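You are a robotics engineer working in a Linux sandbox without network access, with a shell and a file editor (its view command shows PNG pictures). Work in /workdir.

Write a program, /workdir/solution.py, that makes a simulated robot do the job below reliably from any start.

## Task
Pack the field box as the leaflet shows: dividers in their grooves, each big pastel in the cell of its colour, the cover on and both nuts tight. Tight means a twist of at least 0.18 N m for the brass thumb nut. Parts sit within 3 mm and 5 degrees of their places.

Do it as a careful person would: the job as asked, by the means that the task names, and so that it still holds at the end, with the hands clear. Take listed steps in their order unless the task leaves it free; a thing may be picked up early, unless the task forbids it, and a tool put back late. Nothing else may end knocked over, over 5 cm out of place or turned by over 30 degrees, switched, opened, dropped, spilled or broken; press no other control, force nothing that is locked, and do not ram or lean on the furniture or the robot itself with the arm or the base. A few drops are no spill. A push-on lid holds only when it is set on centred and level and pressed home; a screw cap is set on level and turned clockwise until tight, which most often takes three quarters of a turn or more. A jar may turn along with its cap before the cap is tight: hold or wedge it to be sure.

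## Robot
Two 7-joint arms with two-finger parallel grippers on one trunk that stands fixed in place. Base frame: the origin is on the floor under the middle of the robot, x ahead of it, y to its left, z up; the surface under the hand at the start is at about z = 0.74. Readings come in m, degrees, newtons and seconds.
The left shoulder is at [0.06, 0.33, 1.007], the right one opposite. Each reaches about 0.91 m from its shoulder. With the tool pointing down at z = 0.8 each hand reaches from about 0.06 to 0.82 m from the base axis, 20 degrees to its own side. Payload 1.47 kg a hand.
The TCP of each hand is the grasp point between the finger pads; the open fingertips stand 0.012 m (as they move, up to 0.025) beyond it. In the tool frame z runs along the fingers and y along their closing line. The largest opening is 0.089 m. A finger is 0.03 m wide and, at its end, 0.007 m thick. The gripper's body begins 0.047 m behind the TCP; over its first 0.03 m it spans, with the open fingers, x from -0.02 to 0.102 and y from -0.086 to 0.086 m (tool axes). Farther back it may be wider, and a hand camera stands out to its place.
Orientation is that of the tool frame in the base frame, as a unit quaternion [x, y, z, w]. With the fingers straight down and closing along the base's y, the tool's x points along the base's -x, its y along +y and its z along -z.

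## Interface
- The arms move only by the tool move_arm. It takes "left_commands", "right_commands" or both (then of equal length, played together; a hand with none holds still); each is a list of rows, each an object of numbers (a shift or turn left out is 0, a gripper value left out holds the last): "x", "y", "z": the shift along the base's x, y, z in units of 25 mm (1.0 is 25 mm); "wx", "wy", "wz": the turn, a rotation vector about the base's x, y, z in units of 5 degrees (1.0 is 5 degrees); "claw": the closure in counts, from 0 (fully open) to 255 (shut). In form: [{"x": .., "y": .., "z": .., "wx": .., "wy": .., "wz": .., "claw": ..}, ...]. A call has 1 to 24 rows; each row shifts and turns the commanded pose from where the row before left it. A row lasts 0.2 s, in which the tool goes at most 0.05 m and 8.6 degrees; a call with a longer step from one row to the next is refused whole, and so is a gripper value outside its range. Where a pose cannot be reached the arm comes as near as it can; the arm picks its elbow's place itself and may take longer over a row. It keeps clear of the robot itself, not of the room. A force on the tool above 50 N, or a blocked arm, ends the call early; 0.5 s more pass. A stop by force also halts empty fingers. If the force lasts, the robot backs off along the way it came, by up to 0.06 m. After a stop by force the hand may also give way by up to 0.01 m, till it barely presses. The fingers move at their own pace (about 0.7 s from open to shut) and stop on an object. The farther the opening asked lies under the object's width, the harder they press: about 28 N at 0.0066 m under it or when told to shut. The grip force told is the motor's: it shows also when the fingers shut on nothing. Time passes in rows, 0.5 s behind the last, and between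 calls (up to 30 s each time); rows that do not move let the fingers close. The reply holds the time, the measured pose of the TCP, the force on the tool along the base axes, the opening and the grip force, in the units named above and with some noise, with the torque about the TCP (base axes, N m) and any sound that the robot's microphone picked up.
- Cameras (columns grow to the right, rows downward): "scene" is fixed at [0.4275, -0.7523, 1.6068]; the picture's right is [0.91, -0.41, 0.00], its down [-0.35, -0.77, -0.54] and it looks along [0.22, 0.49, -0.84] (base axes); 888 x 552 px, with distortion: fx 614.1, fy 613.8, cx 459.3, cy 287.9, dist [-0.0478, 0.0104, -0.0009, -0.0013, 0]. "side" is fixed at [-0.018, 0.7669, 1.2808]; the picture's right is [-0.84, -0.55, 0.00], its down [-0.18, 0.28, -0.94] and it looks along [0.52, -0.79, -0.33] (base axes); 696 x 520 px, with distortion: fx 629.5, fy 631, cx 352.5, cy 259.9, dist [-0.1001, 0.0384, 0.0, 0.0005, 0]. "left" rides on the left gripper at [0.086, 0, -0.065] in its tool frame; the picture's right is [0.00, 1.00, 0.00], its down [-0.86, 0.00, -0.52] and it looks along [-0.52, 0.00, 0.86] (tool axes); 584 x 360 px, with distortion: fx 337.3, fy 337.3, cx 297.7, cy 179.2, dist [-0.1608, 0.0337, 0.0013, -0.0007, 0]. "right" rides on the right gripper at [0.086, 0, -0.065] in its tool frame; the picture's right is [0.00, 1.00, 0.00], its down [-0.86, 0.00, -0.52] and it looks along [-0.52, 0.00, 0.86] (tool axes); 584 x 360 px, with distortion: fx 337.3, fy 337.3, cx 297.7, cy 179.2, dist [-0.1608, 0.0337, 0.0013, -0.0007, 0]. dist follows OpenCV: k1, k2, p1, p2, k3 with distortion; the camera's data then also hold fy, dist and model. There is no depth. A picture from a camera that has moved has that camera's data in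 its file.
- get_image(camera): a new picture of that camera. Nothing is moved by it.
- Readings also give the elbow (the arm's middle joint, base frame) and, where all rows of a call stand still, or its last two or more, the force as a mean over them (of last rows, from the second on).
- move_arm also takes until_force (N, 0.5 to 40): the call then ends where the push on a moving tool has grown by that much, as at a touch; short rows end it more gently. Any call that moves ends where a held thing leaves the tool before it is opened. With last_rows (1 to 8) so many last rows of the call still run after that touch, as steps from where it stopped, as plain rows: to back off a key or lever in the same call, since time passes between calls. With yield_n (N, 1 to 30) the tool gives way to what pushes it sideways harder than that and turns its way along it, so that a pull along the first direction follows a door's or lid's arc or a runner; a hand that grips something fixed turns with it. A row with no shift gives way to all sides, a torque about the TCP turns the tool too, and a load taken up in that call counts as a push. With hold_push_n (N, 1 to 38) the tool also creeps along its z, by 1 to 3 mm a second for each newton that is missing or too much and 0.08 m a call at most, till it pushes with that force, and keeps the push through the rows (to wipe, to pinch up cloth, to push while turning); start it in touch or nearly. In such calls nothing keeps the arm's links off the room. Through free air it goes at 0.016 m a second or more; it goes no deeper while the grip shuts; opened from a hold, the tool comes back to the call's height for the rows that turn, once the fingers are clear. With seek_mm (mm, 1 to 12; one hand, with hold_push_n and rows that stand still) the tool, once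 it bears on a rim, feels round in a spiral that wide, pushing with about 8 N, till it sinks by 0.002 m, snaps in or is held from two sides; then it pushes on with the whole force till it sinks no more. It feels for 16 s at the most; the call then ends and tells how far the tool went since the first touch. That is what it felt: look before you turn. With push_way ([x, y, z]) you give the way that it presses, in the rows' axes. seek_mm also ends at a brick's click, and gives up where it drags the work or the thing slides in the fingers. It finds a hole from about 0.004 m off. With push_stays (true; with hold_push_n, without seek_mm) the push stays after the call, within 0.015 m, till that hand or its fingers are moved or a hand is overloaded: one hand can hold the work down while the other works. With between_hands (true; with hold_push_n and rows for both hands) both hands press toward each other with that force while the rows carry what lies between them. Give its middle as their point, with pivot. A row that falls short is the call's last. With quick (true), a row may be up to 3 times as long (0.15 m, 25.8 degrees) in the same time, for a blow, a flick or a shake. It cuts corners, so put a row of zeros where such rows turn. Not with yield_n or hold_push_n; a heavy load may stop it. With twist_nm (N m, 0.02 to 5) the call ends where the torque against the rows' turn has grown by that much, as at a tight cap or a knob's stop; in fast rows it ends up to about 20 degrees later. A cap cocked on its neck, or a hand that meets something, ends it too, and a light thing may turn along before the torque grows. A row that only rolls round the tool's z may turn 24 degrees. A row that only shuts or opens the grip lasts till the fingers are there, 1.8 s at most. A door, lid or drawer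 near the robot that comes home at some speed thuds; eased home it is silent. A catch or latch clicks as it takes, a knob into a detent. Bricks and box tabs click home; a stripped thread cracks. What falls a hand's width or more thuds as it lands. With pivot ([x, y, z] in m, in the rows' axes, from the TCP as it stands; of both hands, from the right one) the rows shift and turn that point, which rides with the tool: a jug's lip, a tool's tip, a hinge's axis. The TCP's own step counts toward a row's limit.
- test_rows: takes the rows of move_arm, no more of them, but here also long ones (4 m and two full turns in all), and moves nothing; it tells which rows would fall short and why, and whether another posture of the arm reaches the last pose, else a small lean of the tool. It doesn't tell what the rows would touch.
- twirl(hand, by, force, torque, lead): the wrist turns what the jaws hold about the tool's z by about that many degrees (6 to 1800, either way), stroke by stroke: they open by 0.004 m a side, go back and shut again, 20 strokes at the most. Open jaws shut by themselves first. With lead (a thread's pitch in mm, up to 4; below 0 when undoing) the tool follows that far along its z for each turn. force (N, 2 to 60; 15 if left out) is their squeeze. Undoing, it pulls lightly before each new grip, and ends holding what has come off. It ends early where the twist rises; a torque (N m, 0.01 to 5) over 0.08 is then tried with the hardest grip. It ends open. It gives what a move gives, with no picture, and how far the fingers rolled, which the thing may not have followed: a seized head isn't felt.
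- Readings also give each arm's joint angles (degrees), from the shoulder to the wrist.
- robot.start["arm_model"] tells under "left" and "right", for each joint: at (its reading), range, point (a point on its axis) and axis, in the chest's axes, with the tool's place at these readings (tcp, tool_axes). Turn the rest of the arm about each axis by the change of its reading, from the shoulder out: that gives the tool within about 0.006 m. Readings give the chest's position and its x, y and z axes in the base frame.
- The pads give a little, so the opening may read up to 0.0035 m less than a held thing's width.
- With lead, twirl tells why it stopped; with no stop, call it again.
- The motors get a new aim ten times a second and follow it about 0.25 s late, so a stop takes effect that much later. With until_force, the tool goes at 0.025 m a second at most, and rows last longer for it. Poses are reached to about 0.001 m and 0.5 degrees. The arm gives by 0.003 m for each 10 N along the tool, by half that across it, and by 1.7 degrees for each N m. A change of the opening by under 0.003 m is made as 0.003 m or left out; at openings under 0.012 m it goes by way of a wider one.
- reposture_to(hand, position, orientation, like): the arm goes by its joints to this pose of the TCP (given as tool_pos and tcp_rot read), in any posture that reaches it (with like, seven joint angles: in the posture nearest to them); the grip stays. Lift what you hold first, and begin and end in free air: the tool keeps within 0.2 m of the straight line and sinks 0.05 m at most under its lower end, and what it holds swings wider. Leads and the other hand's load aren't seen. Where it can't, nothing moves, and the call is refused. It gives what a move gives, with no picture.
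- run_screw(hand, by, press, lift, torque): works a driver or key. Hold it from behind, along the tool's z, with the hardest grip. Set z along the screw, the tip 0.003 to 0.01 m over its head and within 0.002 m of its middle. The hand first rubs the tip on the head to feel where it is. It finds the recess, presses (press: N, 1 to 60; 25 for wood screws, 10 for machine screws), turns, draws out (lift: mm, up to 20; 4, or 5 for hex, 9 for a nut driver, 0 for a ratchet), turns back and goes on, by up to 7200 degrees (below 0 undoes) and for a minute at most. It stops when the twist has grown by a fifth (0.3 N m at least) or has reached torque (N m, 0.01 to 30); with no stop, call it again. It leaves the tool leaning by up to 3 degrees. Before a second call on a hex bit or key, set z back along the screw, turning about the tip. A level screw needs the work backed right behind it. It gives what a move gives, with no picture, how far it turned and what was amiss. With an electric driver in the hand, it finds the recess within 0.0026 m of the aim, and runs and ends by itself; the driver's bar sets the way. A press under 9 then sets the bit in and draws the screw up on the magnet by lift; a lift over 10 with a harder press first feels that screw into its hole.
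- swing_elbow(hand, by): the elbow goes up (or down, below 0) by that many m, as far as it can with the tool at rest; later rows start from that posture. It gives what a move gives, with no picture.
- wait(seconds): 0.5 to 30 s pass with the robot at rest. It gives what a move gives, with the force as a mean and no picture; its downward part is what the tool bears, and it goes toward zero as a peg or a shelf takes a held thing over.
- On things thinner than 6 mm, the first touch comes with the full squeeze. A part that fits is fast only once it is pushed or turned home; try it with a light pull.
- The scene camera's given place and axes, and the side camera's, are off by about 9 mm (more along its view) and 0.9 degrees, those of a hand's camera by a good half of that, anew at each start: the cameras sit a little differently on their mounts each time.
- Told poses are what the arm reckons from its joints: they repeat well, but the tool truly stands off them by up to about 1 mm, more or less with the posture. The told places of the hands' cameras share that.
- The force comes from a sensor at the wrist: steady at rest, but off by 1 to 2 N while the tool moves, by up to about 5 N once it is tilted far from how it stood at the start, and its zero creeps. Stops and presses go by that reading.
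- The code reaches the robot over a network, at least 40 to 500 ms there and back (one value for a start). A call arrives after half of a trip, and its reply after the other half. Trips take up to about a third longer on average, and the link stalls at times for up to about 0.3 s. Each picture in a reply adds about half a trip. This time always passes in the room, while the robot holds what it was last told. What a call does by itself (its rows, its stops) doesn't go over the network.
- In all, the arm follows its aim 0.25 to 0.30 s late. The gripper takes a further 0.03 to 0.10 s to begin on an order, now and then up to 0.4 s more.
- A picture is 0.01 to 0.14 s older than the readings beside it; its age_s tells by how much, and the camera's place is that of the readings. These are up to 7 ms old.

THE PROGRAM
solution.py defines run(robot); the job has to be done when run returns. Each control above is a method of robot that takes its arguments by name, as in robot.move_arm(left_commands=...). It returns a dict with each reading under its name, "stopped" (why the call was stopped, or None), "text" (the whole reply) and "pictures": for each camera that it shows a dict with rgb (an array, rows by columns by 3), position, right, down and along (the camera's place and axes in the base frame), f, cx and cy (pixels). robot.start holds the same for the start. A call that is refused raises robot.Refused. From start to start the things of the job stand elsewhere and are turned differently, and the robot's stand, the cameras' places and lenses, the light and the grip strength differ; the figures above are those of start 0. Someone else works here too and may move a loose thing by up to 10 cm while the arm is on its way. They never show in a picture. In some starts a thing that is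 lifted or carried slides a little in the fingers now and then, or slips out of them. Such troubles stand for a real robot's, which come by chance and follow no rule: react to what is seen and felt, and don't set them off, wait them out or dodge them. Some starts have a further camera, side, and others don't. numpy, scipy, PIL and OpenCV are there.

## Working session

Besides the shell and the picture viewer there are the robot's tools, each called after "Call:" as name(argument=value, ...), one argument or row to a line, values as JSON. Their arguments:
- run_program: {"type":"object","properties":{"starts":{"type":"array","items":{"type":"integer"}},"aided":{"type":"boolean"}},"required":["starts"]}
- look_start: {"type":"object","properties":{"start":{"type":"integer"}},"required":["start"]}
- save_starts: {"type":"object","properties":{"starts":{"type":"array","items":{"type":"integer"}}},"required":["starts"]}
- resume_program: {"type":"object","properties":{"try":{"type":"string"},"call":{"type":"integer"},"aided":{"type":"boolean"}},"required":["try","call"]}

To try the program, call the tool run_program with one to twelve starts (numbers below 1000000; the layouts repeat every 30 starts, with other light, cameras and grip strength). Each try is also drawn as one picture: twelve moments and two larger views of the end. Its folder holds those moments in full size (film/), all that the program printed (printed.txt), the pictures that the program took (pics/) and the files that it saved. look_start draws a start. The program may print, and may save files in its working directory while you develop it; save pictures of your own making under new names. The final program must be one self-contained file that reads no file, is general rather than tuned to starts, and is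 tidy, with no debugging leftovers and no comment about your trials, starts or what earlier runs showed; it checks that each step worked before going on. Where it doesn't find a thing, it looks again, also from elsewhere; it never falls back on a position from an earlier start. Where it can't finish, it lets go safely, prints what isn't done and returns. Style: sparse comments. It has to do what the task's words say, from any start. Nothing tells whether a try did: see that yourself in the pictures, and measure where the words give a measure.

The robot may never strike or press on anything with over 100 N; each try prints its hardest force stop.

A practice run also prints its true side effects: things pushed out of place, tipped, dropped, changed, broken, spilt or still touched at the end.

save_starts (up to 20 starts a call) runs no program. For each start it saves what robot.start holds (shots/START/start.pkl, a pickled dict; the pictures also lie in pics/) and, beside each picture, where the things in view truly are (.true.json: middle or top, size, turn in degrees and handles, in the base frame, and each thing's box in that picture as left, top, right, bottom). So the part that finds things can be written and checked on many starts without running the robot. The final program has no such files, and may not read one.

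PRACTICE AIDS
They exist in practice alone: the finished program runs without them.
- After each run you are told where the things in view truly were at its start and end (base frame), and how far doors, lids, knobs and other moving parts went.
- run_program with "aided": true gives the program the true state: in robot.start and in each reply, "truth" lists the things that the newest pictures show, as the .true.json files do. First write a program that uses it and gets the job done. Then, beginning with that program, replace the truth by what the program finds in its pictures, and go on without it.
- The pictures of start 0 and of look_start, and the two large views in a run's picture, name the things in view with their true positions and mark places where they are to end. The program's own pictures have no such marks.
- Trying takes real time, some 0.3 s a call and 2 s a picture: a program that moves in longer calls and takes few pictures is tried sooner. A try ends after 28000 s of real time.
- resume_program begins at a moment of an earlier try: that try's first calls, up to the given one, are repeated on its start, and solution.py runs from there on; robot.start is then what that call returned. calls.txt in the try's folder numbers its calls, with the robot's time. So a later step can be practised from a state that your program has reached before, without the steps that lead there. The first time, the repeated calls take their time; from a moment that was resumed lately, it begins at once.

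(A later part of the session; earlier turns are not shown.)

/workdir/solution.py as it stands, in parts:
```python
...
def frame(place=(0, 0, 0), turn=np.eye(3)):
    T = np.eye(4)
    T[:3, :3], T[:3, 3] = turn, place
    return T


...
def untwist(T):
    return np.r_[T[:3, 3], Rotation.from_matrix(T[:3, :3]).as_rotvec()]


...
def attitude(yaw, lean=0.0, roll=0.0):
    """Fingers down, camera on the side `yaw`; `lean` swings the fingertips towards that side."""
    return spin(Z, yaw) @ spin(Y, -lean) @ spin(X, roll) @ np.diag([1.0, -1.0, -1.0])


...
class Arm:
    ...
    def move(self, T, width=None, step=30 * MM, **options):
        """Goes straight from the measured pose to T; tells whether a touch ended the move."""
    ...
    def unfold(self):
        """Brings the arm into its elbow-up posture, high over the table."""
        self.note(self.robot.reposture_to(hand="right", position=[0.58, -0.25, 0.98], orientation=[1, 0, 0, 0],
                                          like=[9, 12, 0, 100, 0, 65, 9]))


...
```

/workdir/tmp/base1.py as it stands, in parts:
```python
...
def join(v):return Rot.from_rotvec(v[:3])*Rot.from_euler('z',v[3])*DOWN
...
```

```bash
cd /workdir; for s in 1 19 2 5; do echo "--- $s"; grep -E "==|!!|STOP|HEARD|held|in place|squared|END" runs/012_start$s/log.txt | cut -c1-170; done; sed -n '/== long/,/in place/p' runs/012_start1/log.txt | cut -c1-170 | tail -22
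```

```text
--- 1
== long divider call 20 t=40 real=115
   squared [0.0 -0.0 -0.1|-0.0 -0.2 0.0]
   held [-0.5 -0.2 0.0|0.2 -0.0 -0.1] 0.56  ERR(0.0 0.9 -0.1 y-0.5 tilt0)
  in place long divider True [-0.2 -0.2 -0.4|-0.2 0.2 -0.0] 0.92  OFF(-0.0 -0.3 -13.4 y0) ERR(0.3 0.0 0.6 y-0.0 tilt0)
== short divider call 53 t=132 real=209
   squared [-0.0 -0.0 0.3|-0.0 -0.1 -0.0]
   held [0.2 -0.2 -0.0|-0.0 -0.0 -0.0] 0.26  ERR(-0.7 0.3 0.1 y-0.0 tilt1)
  in place short divider True [-0.4 0.4 -0.9|0.3 0.1 -0.0] 0.88  OFF(0.0 0.0 -13.5 y0) ERR(-0.5 0.7 -0.3 y-0.0 tilt0)
== short divider call 87 t=188 real=278
   squared [-0.0 -0.0 0.5|-0.0 -0.1 -0.0]
   held [-0.5 -0.2 0.0|-0.1 -0.0 0.0] 0.25  ERR(-0.1 0.1 -1.0 y0.0 tilt1)
  in place short divider True [1.0 0.4 -0.5|0.2 0.0 0.1] 0.87  OFF(0.0 1.0 -13.5 y0) ERR(0.9 -0.2 0.1 y0.1 tilt0)
== short divider call 119 t=241 real=344
   squared [0.0 0.0 0.2|0.0 0.1 -0.0]
   held [-0.0 -0.2 0.0|-0.1 -0.0 0.1] 0.23  ERR(0.2 0.3 -0.5 y0.2 tilt1)
  in place short divider True [-1.3 -0.3 -0.7|-0.1 0.1 0.1] 0.87  OFF(0.0 0.0 -13.5 y0) ERR(-1.5 0.1 0.1 y0.1 tilt0)
== green pastel call 152 t=293 real=423
   held [0.4 -0.1 -0.0|-0.0 -0.0 -0.3] 0.55  ERR(0.4 0.8 1.4 y0.1 tilt1)
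  in place green pastel True [0.7 1.7 1.5|-0.0 -0.0 -0.6] 0.34  OFF(0.0 2.0 0.0 y-1) ERR(0.5 -0.1 1.2 y0.4 tilt0)
== teal pastel call 176 t=331 real=466
   held [1.5 0.0 -0.0|-0.0 -0.0 -0.3] 0.49  ERR(1.1 0.3 -0.6 y-0.3 tilt1)
  in place teal pastel False [3.7 3.2 0.3|0.0 0.0 -2.7] 0.41  OFF(4.0 3.0 0.0 y-3) ERR(-0.3 -0.1 0.2 y0.2 tilt0)
END t=369 cpu=52 ['cover', 'teal pastel', 'blue pastel', 'purple pastel', 'yellow pastel', 'orange pastel', 'red pastel', 'brown pastel', 'nut', 'nut']
--- 19
== long divider call 20 t=39 real=111
   squared [0.0 -0.0 -0.7|-0.0 -0.0 0.0]
   held [-0.1 -0.1 0.0|-0.1 -0.0 -0.0] 0.80  ERR(-0.1 0.6 -1.4 y-0.4 tilt0)
  in place long divider True [-0.3 -0.1 -1.1|0.1 0.2 -0.2] 0.91  OFF(0.2 0.0 -12.8 y0) ERR(-0.1 -0.3 -0.8 y-0.2 tilt0)
== short divider call 58 t=131 real=205
   squared [0.0 -0.0 0.6|-0.0 0.0 0.0]
   held [-0.0 -0.1 0.0|-0.0 -0.0 -0.0] 0.66  ERR(0.2 -0.4 -1.2 y-0.3 tilt1)
  in place short divider True [-0.1 0.0 -0.6|1.0 0.0 0.1] 0.86  OFF(1.0 0.0 -13.5 y0) ERR(-1.4 -0.0 -0.4 y0.0 tilt0)
== short divider call 92 t=185 real=276
   squared [-0.0 0.0 0.8|-0.0 -0.1 0.0]
   held [-0.1 -0.1 0.0|-0.1 -0.0 -0.1] 0.54  ERR(1.0 -0.4 -1.9 y-0.4 tilt1)
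== short divider call 136 t=251 real=374
   squared [-0.0 0.0 -0.2|-0.0 0.3 0.0]
   held [-0.3 -0.1 0.0|-0.0 -0.0 -0.0] 0.60  ERR(-1.2 0.1 -0.8 y-0.3 tilt1)
  in place short divider True [0.8 -0.2 -1.2|-0.3 0.1 -0.2] 0.90  OFF(1.0 0.0 -13.5 y0) ERR(-0.4 0.0 -0.9 y-0.2 tilt0)
== short divider call 168 t=299 real=443
   squared [-0.0 0.0 1.6|-0.0 -0.1 0.0]
   held [-0.2 -0.1 0.0|-0.1 -0.0 -0.1] 0.37  ERR(-0.7 -0.1 -0.6 y-0.1 tilt1)
  in place short divider True [-1.2 0.2 -1.5|0.1 0.1 -0.0] 0.89  OFF(0.0 0.0 -13.5 y0) ERR(-1.6 0.2 -1.6 y0.0 tilt0)
== green pastel call 200 t=344 real=505
   held [1.1 -0.2 -0.0|-0.0 -0.0 0.9] 0.55  ERR(0.5 -0.4 -1.3 y0.1 tilt180)
  in place green pastel True [1.1 -0.3 0.5|-0.0 0.0 0.0] 0.33  OFF(0.0 0.0 0.0 y-1) ERR(0.8 -0.7 -0.4 y0.9 tilt179)
== teal pastel call 224 t=379 real=540
   held [0.8 -0.1 -0.0|-0.0 -0.0 -0.3] 0.55  ERR(0.7 0.2 -1.4 y-0.3 tilt0)
  in place teal pastel False [0.8 3.1 -0.3|0.0 0.0 -1.0] 0.38  OFF(-1.0 3.0 0.0 y-1) ERR(1.4 -0.1 -1.1 y-0.1 tilt0)
END t=413 cpu=52 ['cover', 'teal pastel', 'blue pastel', 'purple pastel', 'yellow pastel', 'orange pastel', 'red pastel', 'brown pastel', 'nut', 'nut']
--- 2
== long divider call 20 t=38 real=110
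   squared [-0.0 0.0 -0.6|-0.0 0.0 0.0]
   held [-0.5 0.1 0.0|-0.1 -0.0 -0.3] 0.54  ERR(-0.4 0.2 -1.2 y-0.1 tilt0)
  in place long divider True [-0.5 -0.1 -0.5|0.1 0.1 0.2] 0.91  OFF(0.7 -0.5 -12.8 y0) ERR(-0.7 0.0 -0.2 y0.3 tilt0)
== short divider call 53 t=126 real=206
   squared [0.0 -0.0 1.3|-0.0 0.4 0.0]
   held [-0.0 -0.1 -0.0|0.0 0.0 -0.1] 0.16  ERR(-0.7 -0.2 -1.1 y-0.1 tilt1)
  in place short divider True [-0.2 0.3 -1.2|0.0 0.2 -0.1] 0.90  OFF(1.0 0.0 -13.5 y0) ERR(-2.3 1.1 -1.7 y-0.0 tilt0)
== short divider call 87 t=175 real=272
== short divider call 109 t=214 real=323
   squared [0.0 -0.0 -0.1|0.0 -0.3 0.0]
   held [0.2 -0.1 -0.0|-0.0 0.0 -0.0] 0.08  ERR(-0.7 0.4 -2.2 y0.3 tilt1)
  in place short divider True [0.8 0.0 -0.2|-0.3 0.2 -0.3] 0.90  OFF(1.0 0.0 -13.5 y0) ERR(-1.1 0.7 -0.6 y-0.2 tilt0)
== short divider call 141 t=268 real=398
   squared [-0.0 -0.0 0.0|-0.0 -0.2 -0.0]
   held [-0.4 -0.0 0.0|-0.0 0.0 -0.2] 0.10  ERR(-0.8 0.9 -2.1 y0.1 tilt1)
  in place short divider True [0.2 0.4 -0.3|-0.1 0.1 0.0] 0.89  OFF(0.0 1.0 -13.5 y0) ERR(-0.7 0.2 -0.6 y0.2 tilt0)
== green pastel call 173 t=316 real=464
   held [-1.0 0.1 -0.0|-0.0 -0.0 -0.4] 0.61  ERR(-1.2 0.5 -1.5 y0.8 tilt0)
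  in place green pastel False [-1.7 -2.1 -1.0|0.0 0.0 -1.2] 0.26  OFF(0.0 -3.0 0.0 y0) ERR(-2.4 0.5 -2.2 y-1.1 tilt30)
END t=375 cpu=53 ['cover', 'green pastel', 'teal pastel', 'blue pastel', 'purple pastel', 'yellow pastel', 'orange pastel', 'red pastel', 'brown pastel', 'nut', 'nut']
--- 5
== long divider call 20 t=43 real=111
   squared [0.0 -0.0 -0.6|0.0 -0.1 0.0]
   held [-1.0 -0.3 0.0|0.0 -0.0 0.2] 0.35  ERR(-0.7 0.9 -1.5 y0.5 tilt0)
  in place long divider True [-0.3 0.0 -0.1|-0.2 -0.1 0.2] 0.91  OFF(0.0 -1.5 -13.2 y0) ERR(-0.0 1.2 0.6 y0.4 tilt0)
== short divider call 54 t=141 real=213
   squared [-0.0 0.0 -0.0|0.0 0.1 0.0]
   held [0.3 -0.2 0.0|-0.0 -0.0 0.1] 0.15  ERR(0.3 0.4 -0.7 y0.4 tilt1)
  in place short divider True [-0.2 0.4 -0.8|0.2 0.0 -0.0] 0.90  OFF(-1.0 0.0 -13.5 y0) ERR(0.2 1.4 -0.7 y0.3 tilt0)
== short divider call 92 t=207 real=319
      104 STOP stopped in row 1 (right hand): the held thing left the tool; the commanded pose is now the measured one
  !! move: it left the fingers
== short divider call 105 t=231 real=344
   squared [0.0 0.0 -1.3|-0.0 -0.1 -0.0]
   held [0.7 -0.2 0.0|-0.0 -0.0 0.1] 0.09  ERR(1.2 0.6 -1.5 y0.5 tilt1)
== short divider call 154 t=343 real=510
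   squared [-0.0 0.0 0.6|0.0 -0.1 0.0]
   held [0.1 -0.1 0.0|-0.0 -0.0 0.1] 0.14  ERR(-0.6 0.5 -1.2 y0.4 tilt1)
  in place short divider True [0.0 0.4 -0.5|0.3 0.0 0.0] 0.89  OFF(0.0 0.0 -13.5 y0) ERR(-0.5 1.6 -0.2 y0.2 tilt0)
== short divider call 188 t=403 real=598
      200 STOP stopped in row 4 (right hand): the held thing left the tool; the commanded pose is now the measured one
  !! move: it left the fingers
== short divider call 201 t=428 real=621
  !! locate: it is not in sight
== short divider call 232 t=553 real=773
  !! locate: it is not in sight
END t=679 cpu=202 ['cover', 'green pastel', 'teal pastel', 'blue pastel', 'purple pastel', 'yellow pastel', 'orange pastel', 'red pastel', 'brown pastel', 'short divider'
  located long divider (598.1 -199.6 775.5 y90.0 p-0.0 t0.0)  ERR(0.1 0.4 -0.0 y0.0 tilt0)
  chose 0.00 [598.1 -177.6 786.4|-0.0 0.0 90.0] rel [22.0 0.0 11.0|0.0 0.0 0.0] (0.004, 0.02, True) [-54  20  67 125  -9  44 -72]
      28 view 11
    29 feel [598.5 -178.3 794.0|-0.3 0.2 90.3] e [ 0.4 -0.7 -0.4] [-0.3  0.2  0.3] F [0.0, 0.0, -0.1] T [0.01, 0.0, 0.0] w 19.5  
    30 feel [597.2 -177.6 786.6|0.3 -0.0 89.8] e [-0.9  0.   0.2] [ 0.3 -0.  -0.2] F [0.1, -0.1, 0.0] T [0.02, 0.01, 0.0] w 19.5  
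    31 grip 0.0 -> 4.0 23.8
    36 feel [658.1 -200.2 820.6|0.0 0.0 -89.8] e [ 1.6 -0.5  8.1] [ 0.2 -0.   0.1] F [-0.1, 0.0, 0.2] T [-0.01, 0.02, -0.01] w 4.0 TOUCH 
   squared [0.0 -0.0 -0.1|-0.0 -0.2 0.0]
      40 view 12
   held [-0.5 -0.2 0.0|0.2 -0.0 -0.1] 0.56  ERR(0.0 0.9 -0.1 y-0.5 tilt0)
   box (731.1 -199.2 784.1 y0.0 p-0.0 t0.0) 0.88
    41 move [731.4 -221.0 823.8|0.0 0.6 -90.0] e [ 0.   0.5 -0.7] [ 0.   0.5 -0.1] F [0.1, -0.5, -0.4] T [0.07, 0.01, 0.0] w 4.0  
    42 move [731.3 -222.3 823.0|-0.0 0.2 -89.5] e [-0.1 -0.8  1. ] [0.  0.  0.4] F [-0.2, -0.2, -0.2] T [0.03, -0.03, 0.0] w 4.0  
    weigh -0.3 823.0
    44 feel [731.4 -221.7 816.7|0.0 0.2 -90.0] e [ 0.  -0.2 -0.8] [ 0.   0.  -0.1] F [0.0, -0.4, -0.3] T [0.06, 0.0, 0.0] w 4.0  
    weigh -0.2 816.8
    46 feel [731.4 -221.3 794.7|0.0 0.2 -90.0] e [0.  0.2 2.2] [ 0.   0.  -0.1] F [0.0, -0.2, 0.2] T [0.04, 0.01, 0.0] w 4.0 TOUCH 
    47 grip 14.0 -> 13.9 0.0
      51 view 13
      53 view 14
   box (731.0 -199.7 784.4 y0.0 p-0.0 t0.0) 0.92
  in place long divider True [-0.2 -0.2 -0.4|-0.2 0.2 -0.0] 0.92  OFF(-0.0 -0.3 -13.4 y0) ERR(0.3 0.0 0.6 y-0.0 tilt0)
```

```bash
cd /workdir && sed -n '/call 92 /,/call 136 /p' runs/012_start19/log.txt | cut -c1-150 | tail -32; sed -n '/call 87 /,/call 109 /p' runs/012_start2/log.txt | cut -c1-150;  sed -n '/call 92 /,/call 154 /p' runs/012_start5/log.txt | grep -v " move " | cut -c1-150; sed -n '/== teal/,$p' runs/012_start1/log.txt | cut -c1-150 | head -22
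```

```text
      94 view 21
      96 view 22
  located short divider (568.0 -460.3 774.7 y89.9 p-0.0 t0.0)  ERR(-0.0 -0.3 -0.8 y-0.1 tilt0)
  chose 0.00 [567.9 -482.3 785.6|-0.0 0.0 -90.1] rel [22.0 0.0 11.0|0.0 0.0 0.0] (0.004, 0.02, True) [ 12  29 -24  97   0  53  81]
      99 view 23
    100 feel [567.9 -482.2 793.2|0.0 0.2 -90.1] e [-0.   0.1 -0.4] [0.  0.2 0. ] F [0.1, -0.1, 0.3] T [0.03, 0.02, 0.01] w 19.6  
    101 feel [568.7 -482.1 785.6|-0.2 0.0 -90.1] e [ 0.8  0.2 -0. ] [-0.2  0.   0. ] F [0.3, 0.0, 0.1] T [0.01, 0.04, 0.01] w 19.6  
    102 grip 0.0 -> 4.0 24.4
    107 feel [694.1 -185.5 818.9|0.1 0.5 0.1] e [ 0.4 -0.3  7.2] [0.1 0.1 0.2] F [0.2, 0.1, 1.1] T [-0.01, 0.0, 0.01] w 4.0 TOUCH 
   squared [-0.0 0.0 0.8|-0.0 -0.1 0.0]
      111 view 24
   held [-0.1 -0.1 0.0|-0.1 -0.0 -0.1] 0.54  ERR(1.0 -0.4 -1.9 y-0.4 tilt1)
   box (730.7 -200.0 783.9 y-0.1 p-0.0 t0.0) 0.86
    112 move [753.2 -199.4 822.9|0.1 0.7 0.1] e [ 0.4  0.6 -0.3] [0.1 0.2 0.1] F [0.2, 0.1, 0.3] T [0.0, 0.02, 0.01] w 4.0  
    113 move [752.0 -200.5 820.7|-0.1 0.2 0.1] e [-0.8 -0.5  0. ] [-0.2 -0.2  0.1] F [-0.3, -0.1, -0.4] T [0.04, -0.03, 0.02] w 4.0  
    weigh 0.2 821.0
    115 feel [752.2 -199.5 817.9|-0.1 0.3 0.1] e [-0.6  0.5  1.7] [-0.2 -0.1  0.1] F [0.2, -0.4, 1.1] T [0.06, 0.1, 0.01] w 4.0 TOUCH 
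    116 move [752.8 -200.4 822.6|0.6 0.6 0.1] e [ 0.2 -0.2 -0.6] [0.5 0.1 0.1] F [0.0, -0.3, 0.4] T [0.06, 0.0, 0.02] w 4.0  
    117 move [752.9 -200.3 821.5|-0.3 0.2 -0.3] e [ 0.3 -0.1  0.8] [-0.4 -0.2 -0.4] F [0.2, 0.0, 0.3] T [0.01, 0.03, 0.01] w 4.0  
    weigh 0.4 821.3
    119 feel [752.5 -200.7 817.1|0.5 0.8 0.2] e [-0.1 -0.5  0.9] [0.4 0.3 0.2] F [0.6, 0.4, 1.3] T [-0.03, 0.11, 0.0] w 4.0  
    weigh 2.0 817.0
    121 move [753.0 -198.9 822.1|0.1 0.2 -0.3] e [ 0.2  0.7 -1.1] [ 0.1 -0.2 -0.4] F [-0.1, 0.2, -0.5] T [-0.02, -0.01, 0.01] w 4.0  
    122 move [753.5 -199.7 821.1|-0.5 0.3 0.3] e [ 0.7 -0.1  0.4] [-0.5 -0.1  0.3] F [0.1, -0.2, 0.3] T [0.05, 0.01, 0.01] w 4.0  
    weigh 0.2 820.9
    124 feel [753.4 -199.9 816.9|0.3 0.6 0.2] e [ 0.6 -0.3  0.7] [0.3 0.1 0.2] F [1.4, 0.1, 1.2] T [0.03, 0.1, 0.0] w 4.0  
    weigh 1.6 816.9
    129 feel [695.4 -184.3 818.8|-0.1 0.3 -0.2] e [1.7 0.7 7.6] [-0.2 -0.1 -0.3] F [-3.2, 0.0, 9.1] T [-0.05, 0.05, 0.01] w 4.0  
    130 move [694.5 -184.4 842.8|-0.2 0.6 -0.2] e [-0.9 -0.1 -7.1] [-0.1  0.2  0. ] F [0.2, 0.1, 0.5] T [0.02, 0.03, 0.01] w 4.0  [12 43  1 75  0 62 1
    133 feel [568.5 -437.6 792.7|-0.4 -0.1 90.2] e [0.6 0.6 9.8] [ 0.1 -0.1  0.2] F [-0.3, -0.3, 0.0] T [0.07, 0.0, 0.02] w 4.0 TOUCH 
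    134 grip 20.0 -> 20.0 0.0
== short divider call 136 t=251 real=374
== short divider call 87 t=175 real=272
      89 view 21
      91 view 22
  located short divider (553.6 60.4 774.9 y90.2 p-0.0 t0.0)  ERR(-1.4 0.4 -0.6 y0.2 tilt0)
  chose 0.00 [553.5 82.4 785.8|-0.0 0.0 90.2] rel [22.0 0.0 11.0|0.0 0.0 0.0] (0.004, 0.02, True) [ 13  22  28 110  -1  42 -50]
      94 view 23
    95 feel [553.1 82.4 794.5|0.2 0.0 90.2] e [-0.4  0.   0.7] [0.2 0.  0. ] F [-0.6, -0.1, 0.5] T [0.02, -0.08, 0.01] w 19.6  
    96 feel [553.6 83.2 786.3|-0.2 0.1 90.2] e [0.1 0.8 0.5] [-0.2  0.1  0. ] F [-0.3, -0.1, 0.3] T [0.02, -0.04, 0.01] w 19.6  
    97 grip 0.0 -> 4.0 20.9
    102 feel [693.8 -184.3 819.1|-0.1 -0.0 0.1] e [0.8 0.  7.8] [-0.1 -0.2  0. ] F [-2.3, -1.3, 9.1] T [-0.02, 0.21, 0.03] w 4.0  
    103 move [692.9 -184.2 842.0|-0.1 -0.0 0.1] e [-0.9  0.1 -7. ] [0. 0. 0.] F [-0.4, -0.1, 0.0] T [0.01, -0.05, 0.01] w 4.0  [13 42  0 76  0 60 13]
    106 feel [553.7 83.6 786.9|-0.1 0.2 90.2] e [0.2 0.5 2.7] [0.2 0.2 0. ] F [-0.5, -0.2, 0.8] T [0.06, -0.06, 0.0] w 4.0 TOUCH 
    107 grip 20.0 -> 20.0 0.1
== short divider call 109 t=214 real=323
== short divider call 92 t=207 real=319
      94 view 21
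      96 view 22
  located short divider (568.5 -458.9 775.3 y90.1 p0.0 t0.0)  ERR(0.5 1.1 -0.2 y0.1 tilt0)
  chose 0.00 [568.6 -480.9 786.2|0.0 0.0 -89.9] rel [22.0 0.0 11.0|0.0 0.0 0.0] (0.004, 0.02, True) [ -6  27  -1  97 -13  54  90]
      99 view 23
    100 feel [569.1 -481.9 794.7|-0.2 0.0 -90.3] e [ 0.5 -1.   0.5] [-0.2 -0.  -0.5] F [0.6, 0.1, 0.1] T [0.0, 0.1, 0.01] w 19.8  
    101 feel [568.2 -480.9 785.9|0.4 -0.1 -89.8] e [-0.4  0.  -0.3] [ 0.4 -0.1  0. ] F [0.6, 0.1, 0.0] T [-0.01, 0.09, 0.02] w 19.8  
    102 grip 0.0 -> 4.2 25.0
      104 STOP stopped in row 1 (right hand): the held thing left the tool; the commanded pose is now the measured one
  !! move: it left the fingers
== short divider call 105 t=231 real=344
      107 view 24
      109 view 25
      111 view 26
all cover (740.2 56.8 755.9 y0.2 p-0.3 t0.3); green  (506.1 -420.8 759.0 y4.3 p21.4 t21.4); teal p (603.8 -323.5 760.1 y10.4 p-0.0 t0.0); blue p (767.
      113 view 27
      115 view 28
  located short divider (554.5 61.3 775.4 y90.2 p0.0 t0.0)  ERR(-0.5 1.3 -0.1 y0.2 tilt0)
  chose 0.00 [554.4 83.3 786.4|0.0 0.0 90.2] rel [22.0 0.0 11.0|0.0 0.0 0.0] (0.004, 0.02, True) [-19  45  70 106 -42  53 -26]
      118 view 29
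    119 feel [554.9 82.8 794.7|0.2 -0.3 90.0] e [ 0.5 -0.5  0.3] [ 0.2 -0.3 -0.2] F [0.6, 0.1, 0.2] T [0.0, 0.1, 0.01] w 19.8  
    120 feel [554.6 83.3 786.0|-0.4 0.2 90.5] e [ 0.2  0.  -0.4] [-0.4  0.2  0.3] F [0.5, 0.3, 0.0] T [-0.03, 0.07, 0.02] w 19.8  
    121 grip 0.0 -> 4.2 24.7
    126 feel [693.9 -226.7 820.7|-0.2 0.5 0.2] e [0.2 0.5 9.2] [-0.2  0.1 -0.1] F [0.7, 0.3, 0.2] T [-0.01, 0.08, 0.01] w 4.2 TOUCH 
   squared [0.0 0.0 -1.3|-0.0 -0.1 -0.0]
      130 view 30
   held [0.7 -0.2 0.0|-0.0 -0.0 0.1] 0.09  ERR(1.2 0.6 -1.5 y0.5 tilt1)
   box (730.3 -198.2 784.0 y0.3 p-0.0 t0.0) 0.87
    weigh -0.1 822.6
    134 feel [752.4 -242.5 819.9|0.5 0.2 0.3] e [ 0.4 -0.6  1.8] [ 0.4 -0.2  0.2] F [1.0, 0.3, -0.1] T [-0.04, 0.08, 0.01] w 4.2 TOUCH 
    weigh -0.2 822.7
    138 feel [751.7 -242.0 819.1|-0.5 0.6 0.3] e [-0.1  0.1  1. ] [-0.5  0.1  0.2] F [1.2, 0.6, 1.9] T [0.01, 0.23, -0.05] w 4.2  
    weigh 2.1 819.0
    weigh -0.2 822.5
    143 feel [752.6 -242.2 818.8|0.1 0.1 0.2] e [ 0.6 -0.7  0.7] [ 0.1 -0.3  0.1] F [0.6, 0.1, -0.2] T [-0.01, 0.07, 0.02] w 4.2 TOUCH 
    147 feel [694.3 -226.9 820.6|0.1 0.2 0.1] e [0.8 0.5 7.5] [ 0.1 -0.2 -0. ] F [-0.9, -0.7, 8.1] T [-0.05, 0.01, 0.0] w 4.2  
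    151 feel [554.2 83.3 788.4|-0.5 0.2 90.4] e [-0.1  0.5  2.9] [-0.   0.1  0.4] F [0.7, 0.2, 0.4] T [0.01, 0.06, -0.01] w 4.2 TOUCH 
    152 grip 20.0 -> 20.1 0.1
== short divider call 154 t=343 real=510
== teal pastel call 176 t=331 real=466
    177 move [755.9 -439.1 852.5|-0.4 -11.8 -0.8] e [-0.9  0.3 -2.6] [-0.3  0.2  0.1] F [-0.1, -0.2, 0.1] T [0.03, -0.02, 0.01] w 88.7  [-12  44   4  
      178 view 39
      180 view 40
  located teal pastel (767.6 -369.8 760.7 y-0.4 p0.0 t0.0)  ERR(-0.4 0.2 -0.3 y-0.4 tilt0)
  chose 0.15 [765.2 -369.7 783.3|-0.0 -6.0 -0.4] rel [-2.4 0.0 22.6|0.0 -6.0 0.0] (0.0225, 0.034, True) [ 0 43  4 76 -4 48  6]
      183 view 41
    184 feel [764.5 -370.8 791.3|-0.0 -6.1 -0.5] e [ 0.1 -1.1  0.1] [ 0.  -0.1 -0.1] F [-0.2, -0.1, -0.1] T [0.03, -0.03, 0.01] w 34.1  
    185 feel [764.5 -369.6 783.6|-0.3 -5.8 -0.5] e [-0.7  0.1  0.3] [-0.2  0.2 -0.1] F [-0.1, 0.0, -0.1] T [0.01, -0.03, 0.0] w 34.1  
    186 grip 0.0 -> 22.3 25.8
      191 view 42
   held [1.5 0.0 -0.0|-0.0 -0.0 -0.3] 0.49  ERR(1.1 0.3 -0.6 y-0.3 tilt1)
   box (730.8 -199.8 784.4 y-0.1 p-0.0 t0.0) 0.87
    193 feel [762.1 -178.4 801.5|0.1 -5.8 -0.1] e [-0.1 -0.5 -0.8] [ 0.1 -0.  -0.3] F [-0.3, 0.1, 0.2] T [-0.02, -0.02, -0.01] w 22.3 TOUCH 
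    194 grip 26.0 -> 25.7 0.1
      198 view 43
      200 view 44
   box (730.9 -200.2 784.4 y-0.2 p-0.0 t0.0) 0.83
  in place teal pastel False [3.7 3.2 0.3|0.0 0.0 -2.7] 0.41  OFF(4.0 3.0 0.0 y-3) ERR(-0.3 -0.1 0.2 y0.2 tilt0)
Traceback (most recent call last):
  File "solution.py", line 1318, in run
    try: _run(Proxy(robot))
```

View /workdir/runs/012_start5/film.png

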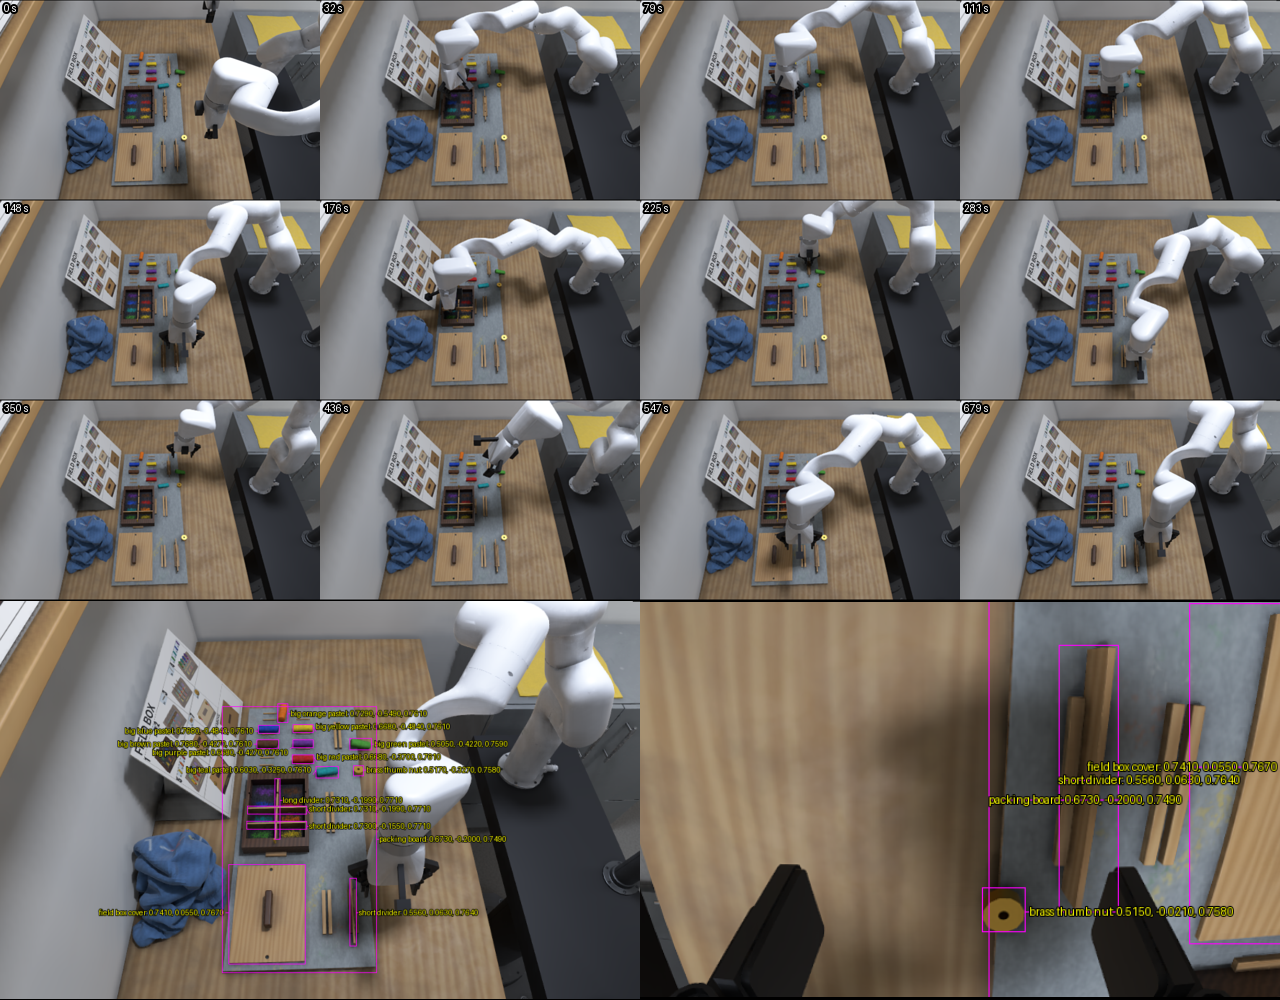

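```bash
cd /workdir && cat src/[ab]_*.py > solution.py && cat >> solution.py <<'EOF'


def run(robot):
    arm = Arm(robot); arm.unfold()
    T = frame((0.75, -0.2, 0.90), attitude(0))
    arm.move(T)
    out = open('log.txt', 'w')
    def do(tag, rows, **o):
        A = arm.T; arm.run(rows, **o); d = untwist(frame(arm.T[:3, 3] - A[:3, 3], arm.T[:3, :3] @ A[:3, :3].T)); e = untwist(frame(arm.T[:3, 3] - T[:3, 3], arm.T[:3, :3] @ T[:3, :3].T))
        f = lambda v: ' '.join('%5.2f' % x for x in np.r_[v[:3] * 1e3, np.degrees(v[3:])])
        print('%-10s d %s | e %s' % (tag, f(d), f(e)), arm.reply['right_joint angles'], file=out, flush=True)
    for _ in range(2): do('zero', [{'x': 0}])
    for _ in range(3): do('z-2', [{'z': -2 / 25}])
    do('zero', [{'x': 0}] * 3)
    for s in (1, 1, 1, -1, -1, -1, 1, -1): do('y%+.1f' % (s * .3), [{'y': s * .3 / 25}])
    for _ in range(2): do('z-2', [{'z': -2 / 25}])
    for s in (1, 1, -1, -1): do('x%+.1f' % (s * .3), [{'x': s * .3 / 25}])
    for s in (1, 1, -1, -1, 1): do('wz%+.1f' % (s * .2), [{'wz': s * .2 / 5}])
    for _ in range(2):
        do('z+6', [{'z': 3 / 25}] * 2)
        do('z-3', [{'z': -3 / 25}])
        do('z-3 feel', [{'z': -1 / 25}] * 3, until_force=3)
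    do('y+.5z-2', [{'y': .5 / 25, 'z': -2 / 25}]); do('z-2', [{'z': -2 / 25}]); do('y-.5z-2', [{'y': -.5 / 25, 'z': -2 / 25}]); do('z-2', [{'z': -2 / 25}])
    robot.wait(seconds=2); do('zero', [{'x': 0}])
EOF
```

```text
(no output)
```

Call:
run_program(
  starts=[5],
  aided=true,
)

```text
start 5: the program ran to its end; ended at 50 s after 39 calls; force stops 0; side effects: none; picture: runs/013_start5/film.png
truly, at the start (base frame, m): long divider middle [0.598, -0.2, 0.763], turned -90.0 degrees; short divider middle [0.613, 0.06, 0.763], turned -90.0 degrees; short divider middle [0.555, 0.06, 0.763], turned -90.0 degrees; short divider middle [0.568, -0.46, 0.763], turned -90.0 degrees; big yellow pastel middle [0.668, -0.484, 0.761], turned 0.0 degrees; big orange pastel middle [0.729, -0.549, 0.761], turned 84.0 degrees; big red pastel middle [0.668, -0.37, 0.761], turned 0.0 degrees; big brown pastel middle [0.768, -0.427, 0.761], turned 0.0 degrees; big green pastel middle [0.506, -0.422, 0.759], turned -176.0 degrees; big teal pastel middle [0.603, -0.325, 0.761], turned -169.0 degrees; big blue pastel middle [0.768, -0.484, 0.761], turned 0.0 degrees; big purple pastel middle [0.668, -0.427, 0.761], turned 0.0 degrees; field box cover middle [0.741, 0.055, 0.767], turned -90.0 degrees; brass thumb nut middle [0.515, -0.021, 0.758], turned -76.0 degrees; brass thumb nut middle [0.517, -0.327, 0.758], turned -5.0 degrees; packing board middle [0.673, -0.2, 0.749], turned -90.0 degrees
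truly, at the end (base frame, m): long divider middle [0.598, -0.2, 0.763], turned -90.0 degrees; short divider middle [0.613, 0.06, 0.763], turned -90.0 degrees; short divider middle [0.555, 0.06, 0.763], turned -90.0 degrees; short divider middle [0.568, -0.46, 0.763], turned -90.0 degrees; big yellow pastel middle [0.668, -0.484, 0.761], turned 0.0 degrees; big orange pastel middle [0.729, -0.549, 0.761], turned 84.0 degrees; big red pastel middle [0.668, -0.37, 0.761], turned 0.0 degrees; big brown pastel middle [0.768, -0.427, 0.761], turned 0.0 degrees; big green pastel middle [0.506, -0.422, 0.759], turned -176.0 degrees; big teal pastel middle [0.603, -0.325, 0.761], turned -169.0 degrees; big blue pastel middle [0.768, -0.484, 0.761], turned 0.0 degrees; big purple pastel middle [0.668, -0.427, 0.761], turned 0.0 degrees; field box cover middle [0.741, 0.055, 0.767], turned -90.0 degrees; brass thumb nut middle [0.515, -0.021, 0.758], turned -76.0 degrees; brass thumb nut middle [0.517, -0.327, 0.758], turned -5.0 degrees; walnut field box middle [0.731, -0.2, 0.777], turned -90.0 degrees
```

```bash
cd /workdir && cat runs/013_start5/log.txt
```

```text
zero       d  0.00  1.20 -1.60  0.00  0.00  0.00 | e -0.50  0.30  0.40 -0.11 -0.11 -0.23 [10.4, 57.4, 0.8, 41.1, -0.8, 81.5, 11.2]
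zero       d  0.00 -0.20  0.10  0.00  0.00  0.00 | e -0.50  0.10  0.50 -0.11 -0.11 -0.23 [10.4, 57.4, 0.8, 41.1, -0.8, 81.5, 11.1]
z-2        d  0.10  0.20 -1.60 -0.00 -0.11  0.00 | e -0.40  0.30 -1.10 -0.11 -0.23 -0.23 [10.4, 57.3, 0.8, 41.6, -0.8, 81.0, 11.1]
z-2        d -0.20 -0.30 -2.30  0.00  0.11 -0.00 | e -0.60  0.00 -3.40 -0.11 -0.11 -0.23 [10.4, 57.2, 0.8, 42.0, -0.8, 80.7, 11.2]
z-2        d -0.10  0.10 -1.90  0.00  0.00  0.00 | e -0.70  0.10 -5.30 -0.11 -0.11 -0.23 [10.4, 57.1, 0.8, 42.5, -0.8, 80.3, 11.2]
zero       d  0.00  0.00  0.10  0.00  0.00  0.00 | e -0.70  0.10 -5.20 -0.11 -0.11 -0.23 [10.4, 57.1, 0.8, 42.5, -0.8, 80.3, 11.2]
y+0.3      d  0.00  0.00  0.00  0.00  0.00  0.00 | e -0.70  0.10 -5.20 -0.11 -0.11 -0.23 [10.4, 57.1, 0.8, 42.5, -0.8, 80.3, 11.2]
y+0.3      d  0.00  0.00  0.00  0.00  0.00  0.00 | e -0.70  0.10 -5.20 -0.11 -0.11 -0.23 [10.4, 57.1, 0.8, 42.5, -0.8, 80.3, 11.2]
y+0.3      d  0.00  0.00  0.00  0.00  0.00  0.00 | e -0.70  0.10 -5.20 -0.11 -0.11 -0.23 [10.4, 57.1, 0.8, 42.5, -0.8, 80.3, 11.2]
y-0.3      d  0.00  0.00  0.00  0.00  0.00  0.00 | e -0.70  0.10 -5.20 -0.11 -0.11 -0.23 [10.4, 57.1, 0.8, 42.5, -0.8, 80.3, 11.2]
y-0.3      d  0.00  0.00  0.00  0.00  0.00  0.00 | e -0.70  0.10 -5.20 -0.11 -0.11 -0.23 [10.4, 57.1, 0.8, 42.5, -0.8, 80.3, 11.2]
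y-0.3      d  0.00  0.00  0.00  0.00  0.00  0.00 | e -0.70  0.10 -5.20 -0.11 -0.11 -0.23 [10.4, 57.1, 0.8, 42.5, -0.8, 80.3, 11.2]
y+0.3      d  0.00  0.00  0.00  0.00  0.00  0.00 | e -0.70  0.10 -5.20 -0.11 -0.11 -0.23 [10.4, 57.1, 0.8, 42.5, -0.8, 80.3, 11.2]
y-0.3      d  0.00  0.00  0.00  0.00  0.00  0.00 | e -0.70  0.10 -5.20 -0.11 -0.11 -0.23 [10.4, 57.1, 0.8, 42.5, -0.8, 80.3, 11.2]
z-2        d  0.20  0.10 -2.70  0.00  0.00  0.00 | e -0.50  0.20 -7.90 -0.11 -0.11 -0.23 [10.4, 57.1, 0.8, 42.8, -0.8, 80.0, 11.2]
z-2        d  0.10 -0.10 -1.90  0.00  0.00  0.00 | e -0.40  0.10 -9.80 -0.11 -0.11 -0.23 [10.4, 57.1, 0.8, 43.3, -0.8, 79.6, 11.2]
x+0.3      d -0.10  0.00 -0.10  0.00  0.00  0.00 | e -0.50  0.10 -9.90 -0.11 -0.11 -0.23 [10.4, 57.0, 0.8, 43.3, -0.8, 79.5, 11.2]
x+0.3      d  0.00  0.00  0.00  0.00  0.00  0.00 | e -0.50  0.10 -9.90 -0.11 -0.11 -0.23 [10.4, 57.0, 0.8, 43.3, -0.8, 79.5, 11.2]
x-0.3      d  0.00  0.00  0.00  0.00  0.00  0.00 | e -0.50  0.10 -9.90 -0.11 -0.11 -0.23 [10.4, 57.0, 0.8, 43.3, -0.8, 79.5, 11.2]
x-0.3      d  0.00  0.00  0.00  0.00  0.00  0.00 | e -0.50  0.10 -9.90 -0.11 -0.11 -0.23 [10.4, 57.0, 0.8, 43.3, -0.8, 79.5, 11.2]
wz+0.2     d  0.00  0.00  0.00 -0.00  0.00  0.69 | e -0.50  0.10 -9.90 -0.11 -0.11  0.46 [10.4, 57.0, 0.9, 43.3, -0.9, 79.5, 10.7]
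wz+0.2     d  0.00  0.00  0.00  0.00 -0.00 -0.11 | e -0.50  0.10 -9.90 -0.11 -0.11  0.34 [10.4, 57.0, 0.9, 43.3, -0.9, 79.5, 10.7]
wz-0.2     d  0.00  0.00  0.00  0.00  0.00  0.00 | e -0.50  0.10 -9.90 -0.11 -0.11  0.34 [10.4, 57.0, 0.9, 43.3, -0.9, 79.5, 10.7]
wz-0.2     d  0.00  0.00  0.00  0.00  0.00  0.00 | e -0.50  0.10 -9.90 -0.11 -0.11  0.34 [10.4, 57.0, 0.9, 43.3, -0.9, 79.5, 10.7]
wz+0.2     d  0.00  0.00  0.00  0.00  0.00  0.00 | e -0.50  0.10 -9.90 -0.11 -0.11  0.34 [10.4, 57.0, 0.9, 43.3, -0.9, 79.5, 10.7]
z+6        d  0.00  0.00  5.50  0.00  0.00  0.00 | e -0.50  0.10 -4.40 -0.11 -0.11  0.34 [10.4, 57.2, 0.9, 42.2, -0.9, 80.5, 10.7]
z-3        d -0.40 -0.10 -2.30  0.00  0.00  0.00 | e -0.90  0.00 -6.70 -0.11 -0.11  0.34 [10.4, 57.0, 0.9, 42.8, -0.9, 80.1, 10.7]
z-3 feel   d  0.40 -0.10 -3.00  0.00  0.00  0.00 | e -0.50 -0.10 -9.70 -0.11 -0.11  0.34 [10.4, 57.1, 0.9, 43.3, -0.9, 79.6, 10.7]
z+6        d  0.00  0.10  5.80  0.00  0.00  0.00 | e -0.50  0.00 -3.90 -0.11 -0.11  0.34 [10.4, 57.1, 0.9, 42.3, -0.9, 80.5, 10.7]
z-3        d  0.00  0.10 -3.00  0.00  0.00  0.00 | e -0.50  0.10 -6.90 -0.11 -0.11  0.34 [10.4, 57.1, 0.9, 42.7, -0.9, 80.1, 10.7]
z-3 feel   d  0.30 -0.20 -3.00  0.00  0.00  0.00 | e -0.20 -0.10 -9.90 -0.11 -0.11  0.34 [10.4, 57.1, 0.9, 43.3, -0.9, 79.5, 10.7]
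y+.5z-2    d -0.30  0.30 -1.70  0.00  0.00  0.00 | e -0.50  0.20 -11.60 -0.11 -0.11  0.34 [10.4, 57.0, 0.9, 43.6, -0.9, 79.3, 10.7]
z-2        d  0.00 -0.30 -1.90  0.00  0.00  0.00 | e -0.50 -0.10 -13.50 -0.11 -0.11  0.34 [10.3, 57.0, 0.9, 44.0, -0.9, 78.9, 10.7]
y-.5z-2    d  0.20 -0.10 -2.30  0.00  0.00  0.00 | e -0.30 -0.20 -15.80 -0.11 -0.11  0.34 [10.3, 56.9, 0.9, 44.5, -0.9, 78.5, 10.7]
z-2        d -0.30  0.20 -1.90  0.00  0.00  0.00 | e -0.60  0.00 -17.70 -0.11 -0.11  0.34 [10.3, 56.9, 0.9, 44.9, -0.9, 78.1, 10.7]
zero       d  0.00  0.00  0.00  0.00  0.00  0.00 | e -0.60  0.00 -17.70 -0.11 -0.11  0.34 [10.3, 56.9, 0.9, 44.9, -0.9, 78.1, 10.7]
```

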